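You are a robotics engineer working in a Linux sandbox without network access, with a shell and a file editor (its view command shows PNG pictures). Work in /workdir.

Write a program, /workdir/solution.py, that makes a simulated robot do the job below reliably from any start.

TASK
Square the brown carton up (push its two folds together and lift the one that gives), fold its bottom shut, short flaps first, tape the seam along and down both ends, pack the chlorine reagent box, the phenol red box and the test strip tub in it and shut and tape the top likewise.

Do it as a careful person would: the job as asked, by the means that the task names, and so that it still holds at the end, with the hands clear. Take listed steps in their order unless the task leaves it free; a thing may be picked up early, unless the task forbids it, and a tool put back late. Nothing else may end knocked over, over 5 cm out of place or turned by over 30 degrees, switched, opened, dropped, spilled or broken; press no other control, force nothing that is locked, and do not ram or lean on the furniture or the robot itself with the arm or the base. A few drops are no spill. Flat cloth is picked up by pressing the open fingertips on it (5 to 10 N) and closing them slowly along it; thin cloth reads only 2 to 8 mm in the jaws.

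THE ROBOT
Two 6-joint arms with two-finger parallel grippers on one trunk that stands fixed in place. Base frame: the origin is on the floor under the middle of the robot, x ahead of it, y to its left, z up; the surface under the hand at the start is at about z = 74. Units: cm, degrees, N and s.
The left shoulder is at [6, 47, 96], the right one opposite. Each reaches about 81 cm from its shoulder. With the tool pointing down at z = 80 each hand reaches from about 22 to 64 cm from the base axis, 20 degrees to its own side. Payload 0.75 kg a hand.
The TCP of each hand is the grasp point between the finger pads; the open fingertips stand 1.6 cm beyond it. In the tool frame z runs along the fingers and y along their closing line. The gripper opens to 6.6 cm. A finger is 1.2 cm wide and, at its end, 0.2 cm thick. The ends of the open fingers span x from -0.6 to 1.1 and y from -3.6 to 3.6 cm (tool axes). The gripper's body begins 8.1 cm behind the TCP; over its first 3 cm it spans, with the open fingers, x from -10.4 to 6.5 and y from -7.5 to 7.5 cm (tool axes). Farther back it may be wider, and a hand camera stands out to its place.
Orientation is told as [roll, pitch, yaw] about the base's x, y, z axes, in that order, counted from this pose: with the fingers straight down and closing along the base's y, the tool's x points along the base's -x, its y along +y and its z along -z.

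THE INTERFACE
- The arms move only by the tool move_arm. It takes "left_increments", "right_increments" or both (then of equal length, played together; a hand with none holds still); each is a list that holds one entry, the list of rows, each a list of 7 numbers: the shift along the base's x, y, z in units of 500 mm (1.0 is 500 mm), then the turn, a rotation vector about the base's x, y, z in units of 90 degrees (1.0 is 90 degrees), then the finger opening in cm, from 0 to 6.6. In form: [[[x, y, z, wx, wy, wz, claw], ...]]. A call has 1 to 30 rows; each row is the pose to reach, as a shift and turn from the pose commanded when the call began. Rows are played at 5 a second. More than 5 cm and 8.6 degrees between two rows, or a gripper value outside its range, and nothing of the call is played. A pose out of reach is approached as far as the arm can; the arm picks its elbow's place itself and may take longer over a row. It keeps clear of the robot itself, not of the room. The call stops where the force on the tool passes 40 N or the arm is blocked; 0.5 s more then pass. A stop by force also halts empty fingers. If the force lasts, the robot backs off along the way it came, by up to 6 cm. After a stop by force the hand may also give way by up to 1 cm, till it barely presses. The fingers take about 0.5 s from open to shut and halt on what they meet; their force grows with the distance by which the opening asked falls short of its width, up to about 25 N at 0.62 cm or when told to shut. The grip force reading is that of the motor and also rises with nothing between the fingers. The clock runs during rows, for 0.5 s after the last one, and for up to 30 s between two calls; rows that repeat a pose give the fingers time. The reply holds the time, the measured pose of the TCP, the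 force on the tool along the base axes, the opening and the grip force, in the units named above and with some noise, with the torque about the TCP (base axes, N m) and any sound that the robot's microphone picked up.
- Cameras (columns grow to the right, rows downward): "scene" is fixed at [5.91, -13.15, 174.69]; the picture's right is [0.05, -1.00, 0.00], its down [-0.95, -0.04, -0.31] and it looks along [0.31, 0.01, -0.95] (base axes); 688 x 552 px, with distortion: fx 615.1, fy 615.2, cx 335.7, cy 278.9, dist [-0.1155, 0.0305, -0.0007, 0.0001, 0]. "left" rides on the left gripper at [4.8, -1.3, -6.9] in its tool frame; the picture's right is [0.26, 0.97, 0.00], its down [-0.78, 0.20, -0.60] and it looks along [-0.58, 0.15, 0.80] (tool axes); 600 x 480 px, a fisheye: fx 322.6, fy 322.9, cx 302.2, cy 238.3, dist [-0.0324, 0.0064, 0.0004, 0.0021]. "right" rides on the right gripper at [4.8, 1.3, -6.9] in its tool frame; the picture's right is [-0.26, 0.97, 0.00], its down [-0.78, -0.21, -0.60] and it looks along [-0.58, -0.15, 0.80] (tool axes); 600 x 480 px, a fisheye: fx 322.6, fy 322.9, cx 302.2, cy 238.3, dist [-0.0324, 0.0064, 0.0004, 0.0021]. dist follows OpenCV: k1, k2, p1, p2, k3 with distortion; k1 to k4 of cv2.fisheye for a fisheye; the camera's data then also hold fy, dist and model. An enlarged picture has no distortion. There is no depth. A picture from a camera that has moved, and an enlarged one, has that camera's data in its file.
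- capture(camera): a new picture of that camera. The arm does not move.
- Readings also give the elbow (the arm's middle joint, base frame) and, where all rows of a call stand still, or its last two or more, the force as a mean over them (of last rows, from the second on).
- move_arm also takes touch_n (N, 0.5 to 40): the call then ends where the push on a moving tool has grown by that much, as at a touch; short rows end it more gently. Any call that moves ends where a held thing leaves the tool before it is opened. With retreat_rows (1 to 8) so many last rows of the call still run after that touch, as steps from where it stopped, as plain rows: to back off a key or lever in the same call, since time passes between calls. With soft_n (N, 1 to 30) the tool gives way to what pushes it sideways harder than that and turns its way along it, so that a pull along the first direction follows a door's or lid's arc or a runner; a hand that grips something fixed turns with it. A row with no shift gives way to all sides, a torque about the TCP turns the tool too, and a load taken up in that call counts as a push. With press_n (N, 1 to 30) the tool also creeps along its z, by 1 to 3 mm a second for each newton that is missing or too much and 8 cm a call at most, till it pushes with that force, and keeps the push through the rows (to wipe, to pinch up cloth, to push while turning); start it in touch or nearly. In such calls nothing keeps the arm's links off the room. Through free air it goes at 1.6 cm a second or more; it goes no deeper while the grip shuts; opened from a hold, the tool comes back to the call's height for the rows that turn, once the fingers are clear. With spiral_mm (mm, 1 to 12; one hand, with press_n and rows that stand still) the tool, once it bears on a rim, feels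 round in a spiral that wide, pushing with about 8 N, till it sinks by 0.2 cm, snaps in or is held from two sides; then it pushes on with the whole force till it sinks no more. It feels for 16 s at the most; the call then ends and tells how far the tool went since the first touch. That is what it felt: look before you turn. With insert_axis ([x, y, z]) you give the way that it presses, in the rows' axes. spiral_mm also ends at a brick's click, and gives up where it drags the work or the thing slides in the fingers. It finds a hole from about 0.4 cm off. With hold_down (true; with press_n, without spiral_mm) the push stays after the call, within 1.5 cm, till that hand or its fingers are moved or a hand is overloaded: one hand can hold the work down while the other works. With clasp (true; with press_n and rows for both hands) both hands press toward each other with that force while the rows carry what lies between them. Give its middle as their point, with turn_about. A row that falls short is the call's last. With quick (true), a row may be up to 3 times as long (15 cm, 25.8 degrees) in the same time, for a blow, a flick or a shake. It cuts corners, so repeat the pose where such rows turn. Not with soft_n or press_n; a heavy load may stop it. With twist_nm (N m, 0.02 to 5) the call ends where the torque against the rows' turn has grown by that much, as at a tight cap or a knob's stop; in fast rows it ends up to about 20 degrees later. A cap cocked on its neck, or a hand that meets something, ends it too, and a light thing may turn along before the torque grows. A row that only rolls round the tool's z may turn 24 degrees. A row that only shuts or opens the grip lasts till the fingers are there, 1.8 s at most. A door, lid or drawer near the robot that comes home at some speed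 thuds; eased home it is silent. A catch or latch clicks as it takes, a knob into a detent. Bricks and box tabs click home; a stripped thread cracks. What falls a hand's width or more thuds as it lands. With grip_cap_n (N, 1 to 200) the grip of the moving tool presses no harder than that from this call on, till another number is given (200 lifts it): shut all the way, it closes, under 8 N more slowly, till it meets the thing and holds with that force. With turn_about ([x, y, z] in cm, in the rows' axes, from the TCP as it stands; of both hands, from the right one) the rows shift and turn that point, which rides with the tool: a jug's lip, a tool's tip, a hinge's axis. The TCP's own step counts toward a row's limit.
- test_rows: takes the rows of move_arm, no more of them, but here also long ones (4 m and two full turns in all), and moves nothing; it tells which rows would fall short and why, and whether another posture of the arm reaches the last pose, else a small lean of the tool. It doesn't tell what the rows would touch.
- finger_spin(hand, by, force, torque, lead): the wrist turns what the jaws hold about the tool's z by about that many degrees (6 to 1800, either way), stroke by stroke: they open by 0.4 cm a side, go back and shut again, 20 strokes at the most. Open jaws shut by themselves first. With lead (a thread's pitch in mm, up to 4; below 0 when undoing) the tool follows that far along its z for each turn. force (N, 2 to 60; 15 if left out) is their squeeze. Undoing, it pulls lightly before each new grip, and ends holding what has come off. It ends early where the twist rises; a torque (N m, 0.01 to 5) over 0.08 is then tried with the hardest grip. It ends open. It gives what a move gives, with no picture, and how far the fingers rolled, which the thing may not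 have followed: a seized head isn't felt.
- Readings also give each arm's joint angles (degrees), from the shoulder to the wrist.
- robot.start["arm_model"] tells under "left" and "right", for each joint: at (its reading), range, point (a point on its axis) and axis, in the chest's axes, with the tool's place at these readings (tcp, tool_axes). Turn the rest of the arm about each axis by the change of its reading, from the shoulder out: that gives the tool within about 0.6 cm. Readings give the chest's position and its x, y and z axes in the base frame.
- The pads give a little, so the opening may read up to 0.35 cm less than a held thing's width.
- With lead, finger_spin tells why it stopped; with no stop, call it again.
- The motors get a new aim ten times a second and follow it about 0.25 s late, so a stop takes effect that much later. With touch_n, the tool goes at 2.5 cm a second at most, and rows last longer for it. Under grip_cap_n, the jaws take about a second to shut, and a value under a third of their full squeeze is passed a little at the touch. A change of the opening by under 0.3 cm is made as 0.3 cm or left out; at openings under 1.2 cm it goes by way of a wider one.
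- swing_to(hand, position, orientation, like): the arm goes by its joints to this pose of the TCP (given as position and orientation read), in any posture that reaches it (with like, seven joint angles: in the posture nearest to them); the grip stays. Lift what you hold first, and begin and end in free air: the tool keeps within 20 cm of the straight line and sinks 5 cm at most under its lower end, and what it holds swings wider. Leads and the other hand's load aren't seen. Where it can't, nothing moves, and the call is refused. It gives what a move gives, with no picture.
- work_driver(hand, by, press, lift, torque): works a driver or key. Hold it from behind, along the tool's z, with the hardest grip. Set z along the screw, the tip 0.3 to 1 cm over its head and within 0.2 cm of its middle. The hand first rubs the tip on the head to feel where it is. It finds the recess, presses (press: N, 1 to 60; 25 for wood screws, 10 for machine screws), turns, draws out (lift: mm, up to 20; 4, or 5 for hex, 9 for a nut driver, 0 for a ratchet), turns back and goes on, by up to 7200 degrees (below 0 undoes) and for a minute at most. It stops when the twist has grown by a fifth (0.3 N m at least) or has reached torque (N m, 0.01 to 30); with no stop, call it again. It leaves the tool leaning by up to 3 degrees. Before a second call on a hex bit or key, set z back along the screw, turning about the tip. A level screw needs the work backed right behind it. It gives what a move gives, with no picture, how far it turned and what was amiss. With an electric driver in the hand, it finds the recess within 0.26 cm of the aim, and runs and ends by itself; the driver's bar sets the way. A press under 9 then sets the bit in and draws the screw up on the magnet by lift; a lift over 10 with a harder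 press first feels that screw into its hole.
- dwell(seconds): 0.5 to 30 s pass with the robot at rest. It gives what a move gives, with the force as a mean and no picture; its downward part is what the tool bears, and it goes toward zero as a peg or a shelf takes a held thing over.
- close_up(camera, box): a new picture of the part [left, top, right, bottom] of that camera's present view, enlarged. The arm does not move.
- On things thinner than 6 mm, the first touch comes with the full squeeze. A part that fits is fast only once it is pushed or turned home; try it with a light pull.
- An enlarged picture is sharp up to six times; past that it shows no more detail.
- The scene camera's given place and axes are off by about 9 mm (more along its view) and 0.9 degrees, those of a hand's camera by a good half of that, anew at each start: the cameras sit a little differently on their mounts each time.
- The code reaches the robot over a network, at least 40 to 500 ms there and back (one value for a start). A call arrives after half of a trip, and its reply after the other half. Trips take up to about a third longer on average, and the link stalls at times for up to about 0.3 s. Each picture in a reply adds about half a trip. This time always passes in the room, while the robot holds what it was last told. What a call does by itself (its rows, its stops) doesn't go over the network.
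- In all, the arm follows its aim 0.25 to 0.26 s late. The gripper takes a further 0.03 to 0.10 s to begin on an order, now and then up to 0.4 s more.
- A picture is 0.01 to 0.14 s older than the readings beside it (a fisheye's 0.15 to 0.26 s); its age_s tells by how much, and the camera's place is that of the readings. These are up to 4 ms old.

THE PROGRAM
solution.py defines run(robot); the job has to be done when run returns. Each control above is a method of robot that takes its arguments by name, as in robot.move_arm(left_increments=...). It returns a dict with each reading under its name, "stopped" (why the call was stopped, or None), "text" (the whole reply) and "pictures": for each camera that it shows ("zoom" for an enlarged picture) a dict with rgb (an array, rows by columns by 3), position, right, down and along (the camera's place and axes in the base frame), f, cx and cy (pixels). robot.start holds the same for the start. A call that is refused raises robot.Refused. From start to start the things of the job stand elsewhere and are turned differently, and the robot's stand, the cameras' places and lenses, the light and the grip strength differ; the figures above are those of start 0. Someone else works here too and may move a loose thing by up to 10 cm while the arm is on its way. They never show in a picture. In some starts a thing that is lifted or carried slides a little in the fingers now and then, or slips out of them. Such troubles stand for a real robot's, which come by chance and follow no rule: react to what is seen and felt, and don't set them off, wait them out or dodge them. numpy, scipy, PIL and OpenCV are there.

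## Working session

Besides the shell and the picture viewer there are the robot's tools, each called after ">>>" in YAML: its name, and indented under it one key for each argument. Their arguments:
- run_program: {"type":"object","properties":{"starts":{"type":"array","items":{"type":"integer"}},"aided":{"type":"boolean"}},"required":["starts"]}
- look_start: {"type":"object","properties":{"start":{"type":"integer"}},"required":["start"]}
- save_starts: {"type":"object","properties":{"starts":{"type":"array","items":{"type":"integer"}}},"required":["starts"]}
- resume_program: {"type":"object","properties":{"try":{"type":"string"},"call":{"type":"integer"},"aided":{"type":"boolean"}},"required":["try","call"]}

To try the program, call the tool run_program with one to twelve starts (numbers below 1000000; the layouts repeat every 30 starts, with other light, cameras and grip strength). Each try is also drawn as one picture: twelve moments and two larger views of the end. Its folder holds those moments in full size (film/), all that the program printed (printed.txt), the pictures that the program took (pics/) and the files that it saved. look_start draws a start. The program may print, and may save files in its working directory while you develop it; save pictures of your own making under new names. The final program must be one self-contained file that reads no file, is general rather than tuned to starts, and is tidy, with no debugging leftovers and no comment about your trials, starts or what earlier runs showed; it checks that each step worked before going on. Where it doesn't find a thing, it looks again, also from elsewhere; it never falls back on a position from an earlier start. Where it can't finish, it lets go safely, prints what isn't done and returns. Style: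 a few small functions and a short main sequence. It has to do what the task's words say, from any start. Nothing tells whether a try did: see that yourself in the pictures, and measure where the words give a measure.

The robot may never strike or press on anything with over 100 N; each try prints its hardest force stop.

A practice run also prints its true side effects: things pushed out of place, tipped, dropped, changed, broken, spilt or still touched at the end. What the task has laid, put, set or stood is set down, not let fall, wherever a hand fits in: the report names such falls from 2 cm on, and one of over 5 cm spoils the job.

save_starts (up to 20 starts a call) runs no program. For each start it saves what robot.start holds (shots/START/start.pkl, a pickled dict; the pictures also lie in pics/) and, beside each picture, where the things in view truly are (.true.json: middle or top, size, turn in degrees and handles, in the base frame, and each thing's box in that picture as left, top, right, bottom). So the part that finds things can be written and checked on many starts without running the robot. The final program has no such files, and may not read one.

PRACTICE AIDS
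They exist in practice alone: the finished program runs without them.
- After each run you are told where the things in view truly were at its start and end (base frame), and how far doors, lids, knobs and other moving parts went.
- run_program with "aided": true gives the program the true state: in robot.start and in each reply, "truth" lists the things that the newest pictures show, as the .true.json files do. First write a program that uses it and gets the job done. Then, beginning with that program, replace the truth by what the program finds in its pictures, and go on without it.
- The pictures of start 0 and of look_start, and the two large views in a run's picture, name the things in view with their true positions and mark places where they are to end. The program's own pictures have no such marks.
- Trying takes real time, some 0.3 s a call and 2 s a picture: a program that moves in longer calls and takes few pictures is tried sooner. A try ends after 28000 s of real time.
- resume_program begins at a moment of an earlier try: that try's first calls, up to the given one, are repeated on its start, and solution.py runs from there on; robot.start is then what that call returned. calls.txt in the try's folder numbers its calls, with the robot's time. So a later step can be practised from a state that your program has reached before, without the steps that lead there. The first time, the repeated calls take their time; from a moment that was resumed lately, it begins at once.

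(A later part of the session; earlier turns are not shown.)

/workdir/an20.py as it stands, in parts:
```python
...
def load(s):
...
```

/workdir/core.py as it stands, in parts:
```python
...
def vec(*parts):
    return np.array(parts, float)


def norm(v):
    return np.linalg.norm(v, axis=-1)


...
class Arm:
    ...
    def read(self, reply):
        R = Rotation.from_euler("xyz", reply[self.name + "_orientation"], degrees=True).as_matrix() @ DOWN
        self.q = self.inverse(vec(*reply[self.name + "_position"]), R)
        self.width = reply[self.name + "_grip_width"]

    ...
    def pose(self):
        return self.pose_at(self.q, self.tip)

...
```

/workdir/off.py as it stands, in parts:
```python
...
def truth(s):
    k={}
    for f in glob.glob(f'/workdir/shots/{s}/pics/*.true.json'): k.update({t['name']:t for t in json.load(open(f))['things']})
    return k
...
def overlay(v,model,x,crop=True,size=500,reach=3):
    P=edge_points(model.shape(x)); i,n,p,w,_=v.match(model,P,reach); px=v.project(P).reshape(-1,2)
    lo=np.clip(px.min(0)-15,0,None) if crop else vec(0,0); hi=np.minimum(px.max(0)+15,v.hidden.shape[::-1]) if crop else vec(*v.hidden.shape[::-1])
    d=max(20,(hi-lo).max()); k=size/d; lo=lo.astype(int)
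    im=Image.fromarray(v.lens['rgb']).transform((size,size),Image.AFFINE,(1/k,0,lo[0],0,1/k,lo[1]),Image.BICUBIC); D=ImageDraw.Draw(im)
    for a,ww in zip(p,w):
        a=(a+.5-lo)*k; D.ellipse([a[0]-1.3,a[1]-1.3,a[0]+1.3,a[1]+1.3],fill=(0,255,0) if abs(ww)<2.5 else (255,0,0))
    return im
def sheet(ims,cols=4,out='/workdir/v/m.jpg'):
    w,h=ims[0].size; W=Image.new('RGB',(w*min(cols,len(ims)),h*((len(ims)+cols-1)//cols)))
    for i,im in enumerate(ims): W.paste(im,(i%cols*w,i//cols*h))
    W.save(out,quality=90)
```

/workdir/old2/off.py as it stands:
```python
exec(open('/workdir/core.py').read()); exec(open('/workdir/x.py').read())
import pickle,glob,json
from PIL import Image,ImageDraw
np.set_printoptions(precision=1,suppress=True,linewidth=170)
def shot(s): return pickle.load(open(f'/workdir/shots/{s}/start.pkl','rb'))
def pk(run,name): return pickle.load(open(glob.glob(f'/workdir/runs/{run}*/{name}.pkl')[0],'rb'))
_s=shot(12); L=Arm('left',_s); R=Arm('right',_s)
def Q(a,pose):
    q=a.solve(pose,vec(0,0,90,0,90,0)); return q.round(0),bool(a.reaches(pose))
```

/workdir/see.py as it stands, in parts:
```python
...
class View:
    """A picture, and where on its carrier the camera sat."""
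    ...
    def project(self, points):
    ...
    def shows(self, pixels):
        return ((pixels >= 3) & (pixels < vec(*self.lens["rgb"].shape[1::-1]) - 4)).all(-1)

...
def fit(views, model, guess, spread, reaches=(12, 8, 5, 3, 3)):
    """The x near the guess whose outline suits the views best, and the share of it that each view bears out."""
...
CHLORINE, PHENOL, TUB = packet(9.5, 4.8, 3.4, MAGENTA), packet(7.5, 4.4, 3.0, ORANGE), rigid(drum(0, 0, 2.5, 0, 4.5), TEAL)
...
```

```bash
cd /workdir && for n in 20 21 22 23 24 25 26 27 28 29 30 31 32 33 34 35 37 39; do echo "=== e$n"; cat old2/e$n.py 2>/dev/null; done
```

```text
=== e20
def main(b,L,R):
    b.snap('scene','leaf',at=[69,-14,87],half=130); b.look('scene')
    carry(b,L,'chlorine reagent box',(42,31),0)
    drag(b,[43.5,-6],-93); b.look('scene')
    C,Rz=b.cpose(); w,u,_=Rz.T; C[2]=74
    RL=Rz@frame([sin(30),0,-cos(30)],y=[1,0,1]); RR=Rz@frame([0,sin(42),-cos(42)],x=-X)
    tipL=RL@[0.2,0,1.6]; tipR=RR@[0.2,-3.4,1.6]
    b.go(R,C+Rz@[0,-28,8]-tipR,RR); b.go(R,C+Rz@[0,-28,0.9]-tipR,hold=1); b.line('',R); press(b,R,-Z,0.25,lag=.25); b.line('table',R)
    b.go(R,R.aim[0]*[1,1,0]+Z*(R.p[2]-0.1))
    b.go(L,C+Rz@[-14,2,12]-tipL,RL,0); b.go(L,C+Rz@[-14,2,1.0]-tipL,hold=1); b.line('',L); press(b,L,-Z,0.25,lag=.25); b.line('table',L)
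    zt=L.p[2]
    b.go(L,L.aim[0]*[1,1,0]+Z*(zt+0.7),hold=1); b.line('up',L); b.settle(L); b.line('set',L); b.snap('left')
    for k in range(5):
        b.shift(L,w*0.5,hold=1); b.line('in',L)
    b.snap('left'); b.look('scene')
    b.shift(L,-Z*0.8,speed=.3,hold=1); b.line('pin',L); b.snap('left'); b.look('scene')
    b.shift(R,u*4,speed=0.7,hold=1); b.line('under',L,R)
    p0=R.aim[0]; b.mem['p0']=p0
    arc=lambda t:p0+u*15*(1-cos(t))+Z*15*sin(t)
    for t in [8,16,24,32]:
        b.go(R,arc(t),speed=1,hold=1); b.line(f't{t}',R)
=== e21
def main(b,L,R):
    b.look('scene')
    C,Rz=b.cpose(); w,u,_=Rz.T; C[2]=74
    RL=Rz@frame([sin(42),0,-cos(42)],y=[1,0,1]); tipL=RL@[0.2,-3.4,1.6]
    b.go(L,C+Rz@[-14,3,12]-tipL,RL,OPEN); b.go(L,C+Rz@[-13.8,3,1.0]-tipL,hold=1); b.line('',L); press(b,L,-Z,0.25,lag=.25); b.line('table',L)
    zt=L.p[2]
    b.go(L,L.aim[0]*[1,1,0]+Z*(zt+0.7),hold=1); b.line('up',L); b.settle(L); b.line('set',L); b.snap('left')
    for k in range(4):
        b.shift(L,w*0.5,hold=1); b.line('in',L)
    b.snap('left'); b.look('scene')
    b.shift(L,-Z*0.8,speed=.3,hold=1); b.line('pin',L); b.snap('left'); b.look('scene')
    b.shift(R,u*4,speed=0.7,hold=1); b.line('under',L,R)
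    p0=R.aim[0]; b.mem['p0']=p0
    arc=lambda t:p0+u*15*(1-cos(t))+Z*15*sin(t)
    for t in [8,16,24,28]:
        b.go(R,arc(t),speed=1,hold=1); b.line(f't{t}',R)
    b.snap('left')
    b.via(L,(L.aim[0]-w*1.2+Z*1.2,),(L.aim[0]-w*3+Z*14,)); b.look('scene'); b.line('released')
    C,_=b.cpose(); C[2]=74
    RL=Rz@frame([0,-sin(45),-cos(45)],x=-X); tipL=RL@[0.2,0,1.6]
    b.go(L,C+Rz@[0,13,13]-tipL,RL,0); b.go(L,C+Rz@[0,13,1]-tipL,hold=1); press(b,L,-Z,0.25,lag=.25); b.line('table',L)
    b.go(L,L.aim[0]*[1,1,0]+Z*(L.p[2]-0.2)-u*2.2,speed=1,hold=1); b.look('scene'); b.line('stop',L)
    for t in [35,45,60,75,90]:
        b.go(R,arc(t),speed=1,hold=1); b.line(f't{t}',R)
    b.snap('scene'); b.snap('right')
=== e22
def main(b,L,R):
    b.look('scene')
    C,Rz=b.cpose(); w,u,_=Rz.T; C[2]=74
    b.shift(L,-Z*0.2)
    b.shift(R,-w*8.5+Z*0.1,hold=1); b.line('side',R)
    b.shift(R,u*3.6,speed=0.7,hold=1); b.line('under',L,R)
    p0=R.aim[0]; b.mem['p0']=p0
    arc=lambda t:p0+u*15*(1-cos(t))+Z*15*sin(t)
    for t in [8,16,24]:
        b.go(R,arc(t),speed=1,hold=1); b.line(f't{t}',R)
    b.snap('left')
    b.via(L,(L.aim[0]-w*0.6+Z*1.2,),(L.aim[0]-w*1.5+Z*14,)); b.look('scene'); b.line('released')
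    C,_=b.cpose(); C[2]=74
    RL=Rz@frame([0,-sin(45),-cos(45)],x=-X); tipL=RL@[0.2,0,1.6]
    b.go(L,C+Rz@[-5,13,13]-tipL,RL,0); b.go(L,C+Rz@[-4,13,1]-tipL,hold=1); press(b,L,-Z,0.25,lag=.25); b.line('table',L)
    b.go(L,L.aim[0]*[1,1,0]+Z*(L.p[2]-0.1)-u*2.2,speed=1,hold=1); b.look('scene'); b.line('stop',L)
    for t in [35,45,60,75,90]:
        b.go(R,arc(t),speed=1,hold=1); b.line(f't{t}',R)
    b.snap('scene'); b.snap('right')
=== e23
def main(b,L,R):
    b.look('scene')
    C,Rz=b.cpose(); w,u,_=Rz.T; C[2]=74
    b.go(R,b.mem['p0']-u*1.5+Z*.3,speed=1.5); b.shift(R,-u*3+Z*.5); b.line('down')
    b.via(L,(L.aim[0]-w*0.6+Z*1.2,),(L.aim[0]-w*1.5+Z*14,)); b.look('scene'); b.line('released')
    C,Rz=b.cpose(); w,u,_=Rz.T; C[2]=74
    RL=Rz@frame([0,-sin(45),-cos(45)],x=-X); tipL=RL@[0.2,0,1.6]
    RR=Rz@frame([0,sin(38),-cos(38)],x=-X); tipR=RR@[0.2,0,1.6]
    b.shift(R,Z*4); b.go(R,C+Rz@[0,-28,4]-tipR,RR,0); b.go(R,C+Rz@[0,-27.5,0.5]-tipR,hold=1); b.line('',R)
    b.go(L,C+Rz@[0,13,13]-tipL,RL,0); b.go(L,C+Rz@[0,12.5,1]-tipL,hold=1); press(b,L,-Z,0.25,lag=.25); b.line('table',L)
    b.go(L,L.aim[0]*[1,1,0]+Z*(L.p[2]-0.05)-u*1.7,speed=1,hold=1); b.look('scene'); b.line('stop',L)
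    arc=lambda t,r=14:C+Rz@[0,-11-r*cos(t)+0.0,r*sin(t)+0.35]-tipR
    for k in range(3): b.shift(R,u*0.7,speed=1,hold=1); b.line('in',L,R)
    b.mem['C']=C,Rz
    for t in [8,16,30,45,60,75,90,97]:
        b.go(R,arc(t,14.3),speed=1,hold=1); b.line(f't{t}',L,R)
    b.snap('scene'); b.snap('right')
    b.shift(R,-u*6,speed=1,hold=3); b.line('free'); b.wait(5); b.line('free')
=== e24
def main(b,L,R):
    b.look('scene')
    C,Rz=b.cpose(); w,u,_=Rz.T; C[2]=74
    b.wait(3); b.line('held')
    for k in range(5):
        b.shift(R,-u*3,speed=1,hold=2); b.line('free',R)
    b.wait(10); b.line('free'); b.wait(30); b.line('free'); b.snap('scene')
=== e25
def main(b,L,R):
    b.look('scene')
    C,Rz=b.cpose(); w,u,_=Rz.T; C[2]=74
    H=C-u*11+Z*0.35
    def pose(t,r,dip):
        Q=Rz@frame([0,cos(dip),-sin(dip)],x=-X)
        return H-u*r*cos(t)+Z*r*sin(t),Q
    p,Q=pose(44,15.3,42)
    b.go(R,p-Q[:,2]*4,Q,2.2); b.go(R,p-Q[:,2]*0.5,speed=1,hold=1); b.line('at',R); b.snap('right')
    for t in [50,60,70,80,88]:
        b.go(R,*pose(t,15.3,max(42,t/2+5)),speed=1,hold=1); b.line(f't{t}',L,R)
    b.go(R,*pose(88,14.8,50),speed=1,hold=1); b.line(f'down',L,R); b.snap('scene')
    b.via(L,(L.aim[0]+u*2+Z*3,),(L.aim[0]+u*12+Z*20,)); b.line('left off',R)
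    for t in [100,115,130,145,160,170,176]:
        b.go(R,*pose(t,15.3,t/2+3),speed=1,hold=1); b.line(f't{t}',R)
    b.snap('scene')
    for t in [160,140,120,100,85]:
        b.go(R,*pose(t,16,t/2+3),speed=1,hold=1); b.line(f't{t}',R)
    b.shift(R,-R.R[:,2]*6); b.wait(3); b.line('free'); b.snap('scene')
=== e26
def main(b,L,R):
    b.look('scene')
    C,Rz=vec(45.8,-3.9,74),rot(Z,-6); w,u,_=Rz.T
    P=C+Z*10; h=10.5; d=5
    both(b,lambda a:clasp_pose(a,P,Rz,0,d,13)); b.settle(L,R)
    both(b,lambda a:clasp_pose(a,P,Rz,0,d,h),speed=1); b.line(f'h{h}',L,R)
    both(b,lambda a:clasp_pose(a,P+Z*9.5,Rz,0,d,h),speed=1.5); b.line('up',L,R)
    M0=C+Z*17.35; M1=vec(40,0,74+17); R1=np.eye(3)
    def f(a,s):
        M,Q=between((M0,Rz),(M1,R1),s)
        return clasp_pose(a,M+Q@rot(Y,90*s)@[0,0,2.15],Q,90*s,d,h) if 0 else clasp_pose(a,M+Q@rot(Y,90*s)@[0,0,2.15],Q,90*s,d*(1-s),h)
    sweep(b,f,20); b.line('turned',L,R); b.snap('scene')
    for z in [14,12.6,12.2]:
        both(b,lambda a:clasp_pose(a,vec(42.15,0,74+z),R1,90,0,h),speed=1); b.line(f'z{z}',L,R)
    both(b,lambda a:clasp_pose(a,vec(42.15,0,74+z),R1,90,0,15),speed=1); b.line('free',L,R); b.snap('scene')
    for t in b.truth: print(t['name'],t.get('centre'),t.get('pivot'),t.get('axis'))
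=== e27
def zs(b):
    return ' '.join(f"{t['name'][13]}{t['centre'][2]}" for t in b.truth if t['name'].endswith('wall'))
def main(b,L,R):
    b.look('scene')
    C,Rz=vec(45.8,-3.9,74),rot(Z,-6); w,u,_=Rz.T
    P=C+Z*9.5
    for dip,g in [(0,5),(0,0),(10,5),(-8,5)]:
        both(b,lambda a:clasp_pose(a,P,Rz,0,dip,13),grip=g); b.settle(L,R)
        both(b,lambda a:clasp_pose(a,P,Rz,0,dip,10.6),speed=1); b.line(f'dip{dip} g{g}',L,R)
        both(b,lambda a:clasp_pose(a,P+Z*2,Rz,0,dip,10.6),speed=0.5); b.line('up '+zs(b),L,R)
        both(b,lambda a:clasp_pose(a,P,Rz,0,dip,10.6),speed=0.5)
        both(b,lambda a:clasp_pose(a,P,Rz,0,dip,13))
=== e28
def main(b,L,R):
    b.look('scene')
    M,Rz=vec(40.25,0.7,74),rot(Z,-1.3); w,u,_=Rz.T
    def pose(a,d,h):
        Q=Rz@rot(X,-a.side*5)@rot(Z,a.side*45)@DOWN
        return M+u*a.side*(11.2-d)+Z*(17.3+h)-Q@[0.2,0,1.6],Q
    def rel(a):
        t=Rz.T@(a.p+a.R@[0.2,0,1.6]-M); d,h=11.2-a.side*t[1],t[2]-17.3
        return f' d{d:.1f} h{h:.1f} a{90-heading((d,h)):.0f}'
    for d,h in [(2.5,-4),(1.8,-4.8),(1,-5),(0.3,-5)]:
        both(b,lambda a:pose(a,d,h),speed=1); b.line(rel(L)+rel(R),L,R)
    b.snap('scene')
    both(b,lambda a:pose(a,3.5,-3),speed=1); b.line('back',L,R)
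    both(b,lambda a:pose(a,3,4),speed=2)
    both(b,lambda a:pose(a,-4,13),speed=3); b.snap('scene'); b.line('free')
=== e29
def main(b,L,R):
    b.look('scene')
    def pose(a,d,h,aside=0):
        Q=Rz@rot(Y,a.side*8)@rot(X,-a.side*(42 if a is L else 30))@rot(Z,a.side*90)@DOWN
        return M+u*a.side*aside+w*a.side*(8-d)+Z*(17.7+h)-Q@[0.2,0,1.6],Q
    M,Rz=stand(b); w,u,_=Rz.T
    both(b,lambda a:pose(a,-3,11,12),speed=3,grip=0); L.resync(); R.resync()
    for pusher,hb in (L,0.7),(R,-1.5):
        M,Rz=stand(b); w,u,_=Rz.T
        f=lambda a,d,h:pose(a,d,h) if a is pusher else pose(a,min(d,0),hb)
        both(b,lambda a:pose(a,-3,8,3),speed=3)
        both(b,lambda a:f(a,-2,4),speed=2); b.settle(L,R); b.look('scene')
        track(b,f,[(0,4),(1,4),(2,4),(3,3.7),(3.7,3.2),(4.3,2.4),(4.6,1.5),(4.6,0.7),(4.6,0.2)],mask=(1,1,0.3))
        b.line('',L,R)
        both(b,lambda a:pose(a,3,7) if a is pusher else pose(a,-3,hb),speed=1)
        both(b,lambda a:pose(a,-3,9,3),speed=3); b.look('scene'); b.line('free')
    b.go(L,[35,25,105],DOWN); takegun(b); b.look('scene'); gline(b)
=== e30
def main(b,L,R):
    b.snap('scene',at=[40,2,97],half=90); b.snap('left'); b.snap('right'); b.line('',L,R); print(L.q,R.q)
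    for k in range(3):
        both(b,lambda a:(a.aim[0]-X*a.side*0.45,a.aim[1]),speed=1); b.line('',L,R)
    b.snap('scene',at=[40,2,97],half=90)
=== e31
def main(b,L,R):
    b.look('scene')
    M,Rz=vec(40.25,0.7,74),rot(Z,-1.3); w,u,_=Rz.T
    def pose(a,d,h):
        Q=Rz@rot(X,-a.side*5)@rot(Z,a.side*45)@DOWN
        return M+u*a.side*(11.2-d)+Z*(17.3+h)-Q@[0.2,0,1.6],Q
    b.wait(25); b.line('held')
    both(b,lambda a:pose(a,3.5,-3),speed=1)
    both(b,lambda a:pose(a,3,4),speed=2)
    both(b,lambda a:pose(a,-8,13),speed=3,grip=OPEN); L.resync(); R.resync(); b.look('scene'); b.line('free')
    b.go(R,[40,-30,105],DOWN)
    M,Rz=stand(b); w,u,_=Rz.T
    P=M-w*7.7+Z*23.5; Q=Rz@rot(Z,90)@DOWN
    b.go(L,P+Z*7,Q,4); b.settle(L); b.go(L,P,speed=1.5); b.go(L,grip=0,hold=3); b.shift(L,Z*0.6); b.line('grip',L)
    M1,R1=vec(37,-2,74),rot(Z,-90)
    def f(s):
        m,r=between((M,Rz),(M1,R1),s); return m+r@[-7.7,0,24.1],r@rot(Z,90)@DOWN
    b.via(L,*[f(s) for s in np.linspace(0,1,7)[1:]],speed=1.5,hold=1); b.shift(L,-Z*0.5); b.line('turned',L)
    b.go(L,grip=4,hold=2); b.shift(L,Z*8); b.look('scene'); b.line('free',L)
    M,Rz=stand(b,True); w,u,_=Rz.T; print(M,heading(w))
    def pose(a,t,r=4.5,out=0,dip=None):
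        dip=min(t,42) if dip is None else dip
        Q=Rz@rot(X,a.side*dip)@frame(-a.side*Y,x=-Z)
        return M+u*a.side*(7.7+out-r*sin(t)+0.2*cos(t))+Z*(17.7+r*cos(t)+0.2*sin(t))-Q@[0.2,0,1.6],Q
    both(b,lambda a:pose(a,0,12,8,30),speed=3,grip=5)
    both(b,lambda a:pose(a,0,4.5,2),speed=3); b.settle(L,R); b.look('scene')
    for t in [0,15,30,45,60,75,90,100]:
        both(b,lambda a:pose(a,t),speed=1); b.line(f't{t}',L,R)
    b.wait(25); b.line('held')
    both(b,lambda a:pose(a,35,6,0,42),speed=1)
    both(b,lambda a:pose(a,0,12,8,42),speed=3); b.snap('scene'); b.line('free')
=== e32
def main(b,L,R):
    b.look('scene')
    M,Rz=stand(b,True); w,u,_=Rz.T; print(M,heading(w))
    def pose(a,d,h,dip=45,half=3.3):
        Q=Rz@rot(X,a.side*dip)@frame(-a.side*Y,x=-X)
        up=np.sign(Q[2,1])
        return M+u*a.side*(7.85-d)+Z*(17.9+h)-Q@[0.2,up*half,1.6],Q
    for a in b.arms: print(a.q,a.solve(pose(a,0,4),a.q))
    both(b,lambda a:pose(a,-8,12),speed=3,grip=OPEN)
    f,g=R,L
    both(b,lambda a:pose(a,-2.5,4.6 if a is f else 3.0),speed=3); b.settle(L,R)
    for d,h,e in [(0.3,4.6,0.3),(1.5,4.5,1),(3,4.3,1.7),(4.3,3.8,2),(5,2.8,1.7),(5,1.5,1),(4.7,0.2,0.3)]:
        both(b,lambda a:pose(a,d,h) if a is f else pose(a,e,3),speed=1); b.line(f'{d},{h}',L,R)
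    b.go(g,*pose(g,0,4.6),speed=1)
    for d,h,e in [(1.5,4.5,1),(3,4.3,1.5),(4.3,3.8,1.7),(5,2.8,1.5),(5,1.5,1),(4.7,0.2,0.3)]:
        both(b,lambda a:pose(a,d,h) if a is g else pose(a,4.7+e,0.2),speed=1); b.line(f'{d},{h}',L,R)
    b.snap('scene'); b.wait(25); b.line('held')
    for k in ((3.5,2),(2,5),(-6,9)): both(b,lambda a:pose(a,*k),speed=1.5)
    b.look('scene'); b.line('free')
    b.go(L,[30,20,110],DOWN)
    takegun(b); b.snap('scene'); gline(b)
    M,Rz=stand(b,True); w,u,_=Rz.T; print(M,heading(w)); b.mem['M']=M,Rz
    Q=Rz@rot(Z,180)@DOWN
    b.go(L,M-w*5+Z*28,Q,OPEN); b.settle(L)
    for h in [3.5,2,1,0.2,-0.2]:
        b.go(L,M-w*5+Z*(17.9+1.6+h),speed=1,hold=1); b.line(f'{h}',L)
    b.snap('scene'); b.snap('left')
=== e33
def gfit(b,tag=''):
    b.look('right'); R=b.right; g=b.thing('blue tape gun')
    c=R.R.T@(np.array(g['centre'])-R.p); h=R.R.T@(np.array(g['handles'][0])-R.p) if 'handles' in g else c*0
    d=c-h
    print(f"[{b.n}] {tag} c{c.round(1)} h{h.round(1)} pitch {np.degrees(np.arctan2(d[2],-d[0])):.0f} side {np.degrees(np.arctan2(d[1],np.hypot(d[0],d[2]))):.0f} w{R.width} F{R.force.round(0)} e{R.error.round(1)} tilt{g['tilt']}")
def main(b,L,R):
    b.go(L,[30,20,108],DOWN)
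    b.go(R,[42,-55,100],DOWN,OPEN); R.resync(); b.look('right')
    g=b.thing('blue tape gun'); Rg=rot(Z,g['yaw']); G=np.array(g['centre']); P=G+Rg@[-3.4,-1.7,-0.7]
    b.via(R,(P+Z*12,Rg@DOWN),(P+Z*4,)); b.settle(R); b.go(R,P,speed=1,hold=1); b.settle(R); gfit(b,'at'); b.snap('right')
    b.go(R,grip=0,hold=3,grip_cap_n=200); gfit(b,'shut')
    b.shift(R,Z*3,speed=0.5,hold=1); gfit(b,'up3')
    b.shift(R,Z*10,speed=1,hold=1); gfit(b,'up13'); b.wait(5); gfit(b,'wait')
    b.mem['grip']=vec(-3.4,-1.7,-0.7); b.mem['home']=P,Rg; b.mem['tilt']=90
    p,Q=gunpose(b,vec(50,-35,90),gunR(-X,0),90)
    b.go(R,p,Q,speed=2,hold=2); gfit(b,'vertical'); b.snap('right'); b.snap('scene'); print(R.q)
    for a in (30,60,0):
        b.go(R,p,gunpose(b,p,gunR(-X,a),90)[1],hold=2); gfit(b,f'lean{a}')
=== e34
def main(b,L,R):
    for f in (15,8,5):
        b.go(R,hold=5,grip_cap_n=f); gfit(b,f'cap{f}')
    b.go(R,hold=5,grip_cap_n=200); gfit(b,'full'); ro,G=gtrue(b); print(ro,G); b.snap('right')
    M,Rz=vec(36.55,-1.3,74),rot(Z,0.5); w,u,_=Rz.T
    Q=Rz@rot(Z,180)@DOWN
    b.via(L,(M-w*7+u*8+Z*28,Q,OPEN),(M-w*7+Z*25,)); b.settle(L)
    b.go(L,M-w*7+Z*19,speed=1,hold=1)
    for k in range(5):
        b.line('',L)
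        if L.p[2]<93.9: break
        b.shift(L,-Z*0.6,hold=1)
    b.mem['M']=M,Rz; b.mem['ro']=ro,G
    def P(s,z,lean,y=0):
        Rt=gunR(-w,lean)@G.T; return M*[1,1,0]+w*s+u*y+Z*z-Rt@ro,Rt
    def gl(tag): b.line(f'{tag} ro{(R.p+R.R@ro).round(1)}',R)
    b.go(R,*P(15,88,10,-12),speed=2); b.go(R,*P(14.5,87,10),hold=1); b.settle(R); b.snap('right'); gl('near'); print(gtrue(b)[0])
    for s in (13.2,12.5,11.8,11.2):
        b.go(R,*P(s,87,10),hold=1,speed=1); gl(f's{s}')
    for z in (89,91):
        b.go(R,*P(11.2,z,10),hold=1,speed=0.7); gl(f'z{z}')
    b.snap('right'); print(gtrue(b)[0])
    for s,z in ((11.3,92.2),(10.5,92.5),(8,92.3),(5,92.3)):
        b.go(R,*P(s,z,10),hold=1,speed=0.7); gl(f'{s},{z}')
    b.snap('scene',at=[47,-1,92]); b.snap('right'); print(gtrue(b)[0]); b.snap('left'); others(b)
=== e35
def main(b,L,R):
    b.shift(L,Z*4); b.swing(L,vec(45,22,104),rot(Z,-115)@DOWN); b.go(L,[53,17,92]); b.snap('left',at=[48,-1,88],half=130); others(b)
=== e37
def main(b,L,R):
    b.swing(L,vec(30,20,108),DOWN)
    takegun2(b); gfit(b,'hang')
    b.swing(R,vec(48,-32,112),gunR(-X,0)@rot(Y,90)@GT,speed=2,hold=2); gfit(b,'level')
    for f in (12,8,6): b.go(R,hold=5,grip_cap_n=f); gfit(b,f'cap{f}')
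    b.go(R,hold=5,grip_cap_n=200); retrue(b); R.load_at=b.mem['ro'][0]*0.35
    M,Rz=vec(36.55,-1.3,74),rot(Z,0.5); w,u,_=Rz.T; b.mem['M']=M,Rz
    Q=Rz@rot(Z,180)@DOWN
    b.swing(L,M-w*8+u*8+Z*27,Q); b.go(L,M-w*8+Z*25,Q,OPEN); b.settle(L)
    b.go(L,M-w*8+Z*20,speed=1,hold=1,push=-Z*12); b.line('',L)
    b.bear(L,-Z*18); b.line('bear',L)
    b.go(R,*gP(b,14.5,90,10,-14),speed=2); b.go(R,*gP(b,14.5,87,10),hold=1); b.settle(R); retrue(b); b.snap('right')
=== e39
def main(b,L,R):
    M,Rz=b.mem['M']; w,u,_=Rz.T; top=93.4; b.mem['side']=7
    b.swing(L,vec(50,13,95),frame(vec(0,-1,-0.5),x=X@rot(Z,180)),hold=1); b.snap('left'); b.snap('left',at=[47.9,-1,89],half=70); b.swing(L,vec(38,16,104),DOWN)
    b.go(R,*gP(b,-9,top,48),speed=0.6,hold=1); gl(b); retrue(b)
    Q=Rz@rot(X,-7)@DOWN
    b.swing(L,M+w*2+u*12+Z*26,Q); b.go(L,M+w*2+u*4.5+Z*22,Q,2.0); b.settle(L)
    b.bear(L,-Z*12); b.line('left',L)
    b.go(R,*gP(b,-11.2,top,48),speed=0.4,hold=1,push=-Z*6); gl(b); retrue(b)
    for a in (30,60,90):
        n=-w*sin(a)+Z*cos(a)
        b.go(R,*gP(b,-11.3-1.6*sin(a),top-1.6+1.6*cos(a),48),speed=0.4,hold=1,push=-n*4); gl(b,str(a))
    print(b.bear(R,w*4)); gl(b); retrue(b); s,z=gS(b)
    for z in (89,86):
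        b.go(R,*gP(b,s,z,48),speed=0.4,hold=1); gl(b); retrue(b)
    b.snap('scene',at=[25,-1,90],half=70)
    b.go(R,*gP(b,s-1,86,48),speed=0.5,push=0*Z); gl(b)
    b.go(R,*gP(b,s-3,89,40),speed=1,hold=1); gl(b)
    b.go(R,*gP(b,s-2,100,30),speed=2,hold=1); gl(b)
    b.go(R,*gP(b,0,102,10,-25),speed=2,hold=1); gl(b)
    b.go(L,push=0*Z); b.via(L,(L.aim[0]+Z*4,),(L.aim[0]+Z*8+u*20,)); b.look('scene'); gl(b,'left off')
    b.snap('scene',at=[25,-1,90],half=57); b.snap('scene',at=[36,-1,90],half=120)
```

```bash
cd /workdir && cat shots/12/pics/*scene*.true.json | head -c 5000; echo; ls runs/065_start12 runs/065_start12/film; tail -30 runs/065_start12/calls.txt
```

```text
{"time_s": 0.0, "things": [{"name": "brown carton", "centre": [36.0, -4.1, 74.2], "size": [22.0, 10.1, 0.4], "yaw": -78.0, "tilt": 0, "foot_top_z": [74.0, 74.3]}, {"name": "chlorine reagent box", "centre": [42.6, 20.5, 75.7], "size": [9.5, 4.8, 3.4], "yaw": -34.0, "tilt": 0, "foot_top_z": [74.0, 77.4], "box": [191, 321, 228, 378]}, {"name": "brown carton inside", "top": [31.6, -5.0, 81.8], "size": [20.8, 13.8], "yaw": -78.0}, {"name": "phenol red box", "centre": [31.6, 26.9, 75.5], "size": [7.5, 4.4, 3.0], "yaw": 141.0, "tilt": 0, "foot_top_z": [74.0, 77.0], "box": [185, 398, 225, 447]}, {"name": "test strip tub", "centre": [55.7, 16.3, 76.2], "size": [5.0, 5.0, 4.5], "yaw": -112.0, "tilt": 0, "foot_top_z": [74.0, 78.5], "box": [181, 258, 213, 290]}, {"name": "brown carton left bottom flap", "centre": [26.9, -2.5, 74.8], "handles": [[24.5, -5.4, 74.9]], "moves": "turns", "axis": [0.21, -0.98, 0.03], "pivot": [30.7, -1.7, 74.8], "now": 0.0, "shut_open": [90.0, 0.0], "box": [322, 322, 412, 406]}, {"name": "brown carton left top flap", "centre": [43.5, 1.1, 74.8], "handles": [[46.4, 1.8, 74.8]], "moves":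 "turns", "axis": [-0.21, 0.98, -0.03], "pivot": [39.8, 0.3, 74.8], "now": 0.0, "shut_open": [90.0, 0.0], "box": [260, 252, 347, 334]}, {"name": "brown carton front bottom flap", "centre": [27.3, -6.0, 74.2], "handles": [[23.6, -3.1, 74.2]], "moves": "turns", "axis": [-0.21, 0.98, 0.0], "pivot": [31.0, -5.2, 74.2], "now": 0.0, "shut_open": [90.0, 0.0], "box": [329, 327, 430, 408]}, {"name": "brown carton left wall", "centre": [35.2, -0.7, 74.8], "moves": "turns", "axis": [-0.98, -0.21, 0.0], "pivot": [36.8, -8.0, 74.9], "now": 2.0, "shut_open": [90.0, 0.0], "box": [286, 281, 375, 375]}, {"name": "brown carton back bottom flap", "centre": [30.5, -20.6, 75.1], "handles": [[28.3, -24.7, 75.1]], "moves": "turns", "axis": [0.21, -0.98, 0.0], "pivot": [34.2, -19.8, 75.1], "now": 0.0, "shut_open": [90.0, 0.0], "box": [395, 276, 481, 349]}, {"name": "brown carton back wall", "centre": [39.2, -18.7, 75.1], "moves": "turns", "axis": [-0.98, -0.21, 0.0], "pivot": [41.5, -29.5, 74.9], "now": 178.0, "shut_open": [90.0, 0.0], "box": [346, 203, 437, 297]}, {"name": "brown carton front top flap", "centre": [44.7, -2.2, 74.2], "handles": [[47.6, -1.6, 74.2]], "moves": "turns", "axis": [0.21, -0.98, 0.0], "pivot": [40.9, -3.0, 74.2], "now": 0.0, "shut_open": [90.0, 0.0], "box": [259, 250, 347, 332]}, {"name": "brown carton back top flap", "centre": [47.9, -16.8, 75.1], "handles": [[50.8, -16.2, 75.1]], "moves": "turns", "axis": [-0.21, 0.98, 0.0], "pivot": [44.1, -17.7, 75.1], "now": 0.0, "shut_open": [90.0, 0.0], "box": [320, 178, 431, 277]}]}
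runs/065_start12:
a00.pkl
a00.png
a01.pkl
a01.png
calls.txt
film
film.png
pics
printed.txt
solution.py
state.pkl

runs/065_start12/film:
00_481s.png
01_481s.png
02_507s.png
03_507s.png
04_507s.png
05_507s.png
06_537s.png
07_537s.png
08_537s.png
09_537s.png
10_538s.png
11_538s.png
297 494.1 s move_arm
298 494.3 s capture
299 496.6 s move_arm
300 496.8 s capture
301 499.1 s move_arm
302 499.3 s capture
303 501.4 s move_arm
304 502.7 s move_arm
305 505.5 s move_arm
306 506.6 s move_arm
307 506.8 s capture
308 508.0 s move_arm
309 508.3 s capture
310 510.3 s move_arm
311 510.6 s capture
312 512.9 s move_arm
313 513.1 s capture
314 515.3 s move_arm
315 515.5 s capture
316 517.6 s move_arm
317 518.9 s move_arm
318 520.4 s move_arm
319 522.5 s move_arm
320 526.4 s move_arm
321 527.4 s move_arm
322 529.9 s move_arm
323 536.6 s move_arm
324 536.8 s capture
325 537.4 s capture
326 537.8 s close_up
```

```bash
cd /workdir && cat > an21.py <<'E'
exec(open('off.py').read())
ims=[]
for s in (12,3,22):
  for f in sorted(glob.glob(f'runs/064_start{s}/left*.pkl')):
    d=pickle.load(open(f,'rb'))
    for t in d['truth']:
        if t['name'] in('chlorine reagent box','phenol red box','test strip tub') and 'box' in t:
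            pass
    L.read(d['last']); v=View(d['pic'],L); x=pickle.load(open(f'v/x{s}.pkl','rb')); L.errors=x[3:18]
    k=truth(s)
    for n,m in (('chlorine reagent box',CHLORINE),('phenol red box',PHENOL),('test strip tub',TUB)):
        t=k[n]; g=vec(*t['centre'][:2],t['yaw']); px=v.project(vec(*t['centre']))
        dist=norm(vec(*t['centre'])-v.pose[0])
        if v.shows(px) and dist<33 and not v.hidden[int(px[1]),int(px[0])] and len(ims)<20 and (np.abs(px-(300,240))<(240,180)).all():
            y,sup=fit([v],m,g,(1,1,5)); print(s,f[-10:],n[:6],y-g,sup)
            ims.append(overlay(v,m,y,size=300))
sheet(ims,5)
E
python3 an21.py
```

```text
12 left04.pkl chlori [-0.41 -0.15  0.01] [0.53]
12 left04.pkl test s [-0.03 -0.28 -0.95] [0.93]
3 left00.pkl test s [ 0.54 -0.01  0.26] [0.92]
3 left05.pkl test s [ 0.99 -0.12  0.35] [0.89]
3 left09.pkl test s [0.58 0.13 0.72] [0.83]
22 left06.pkl chlori [-0.5   0.41  0.29] [0.83]
```

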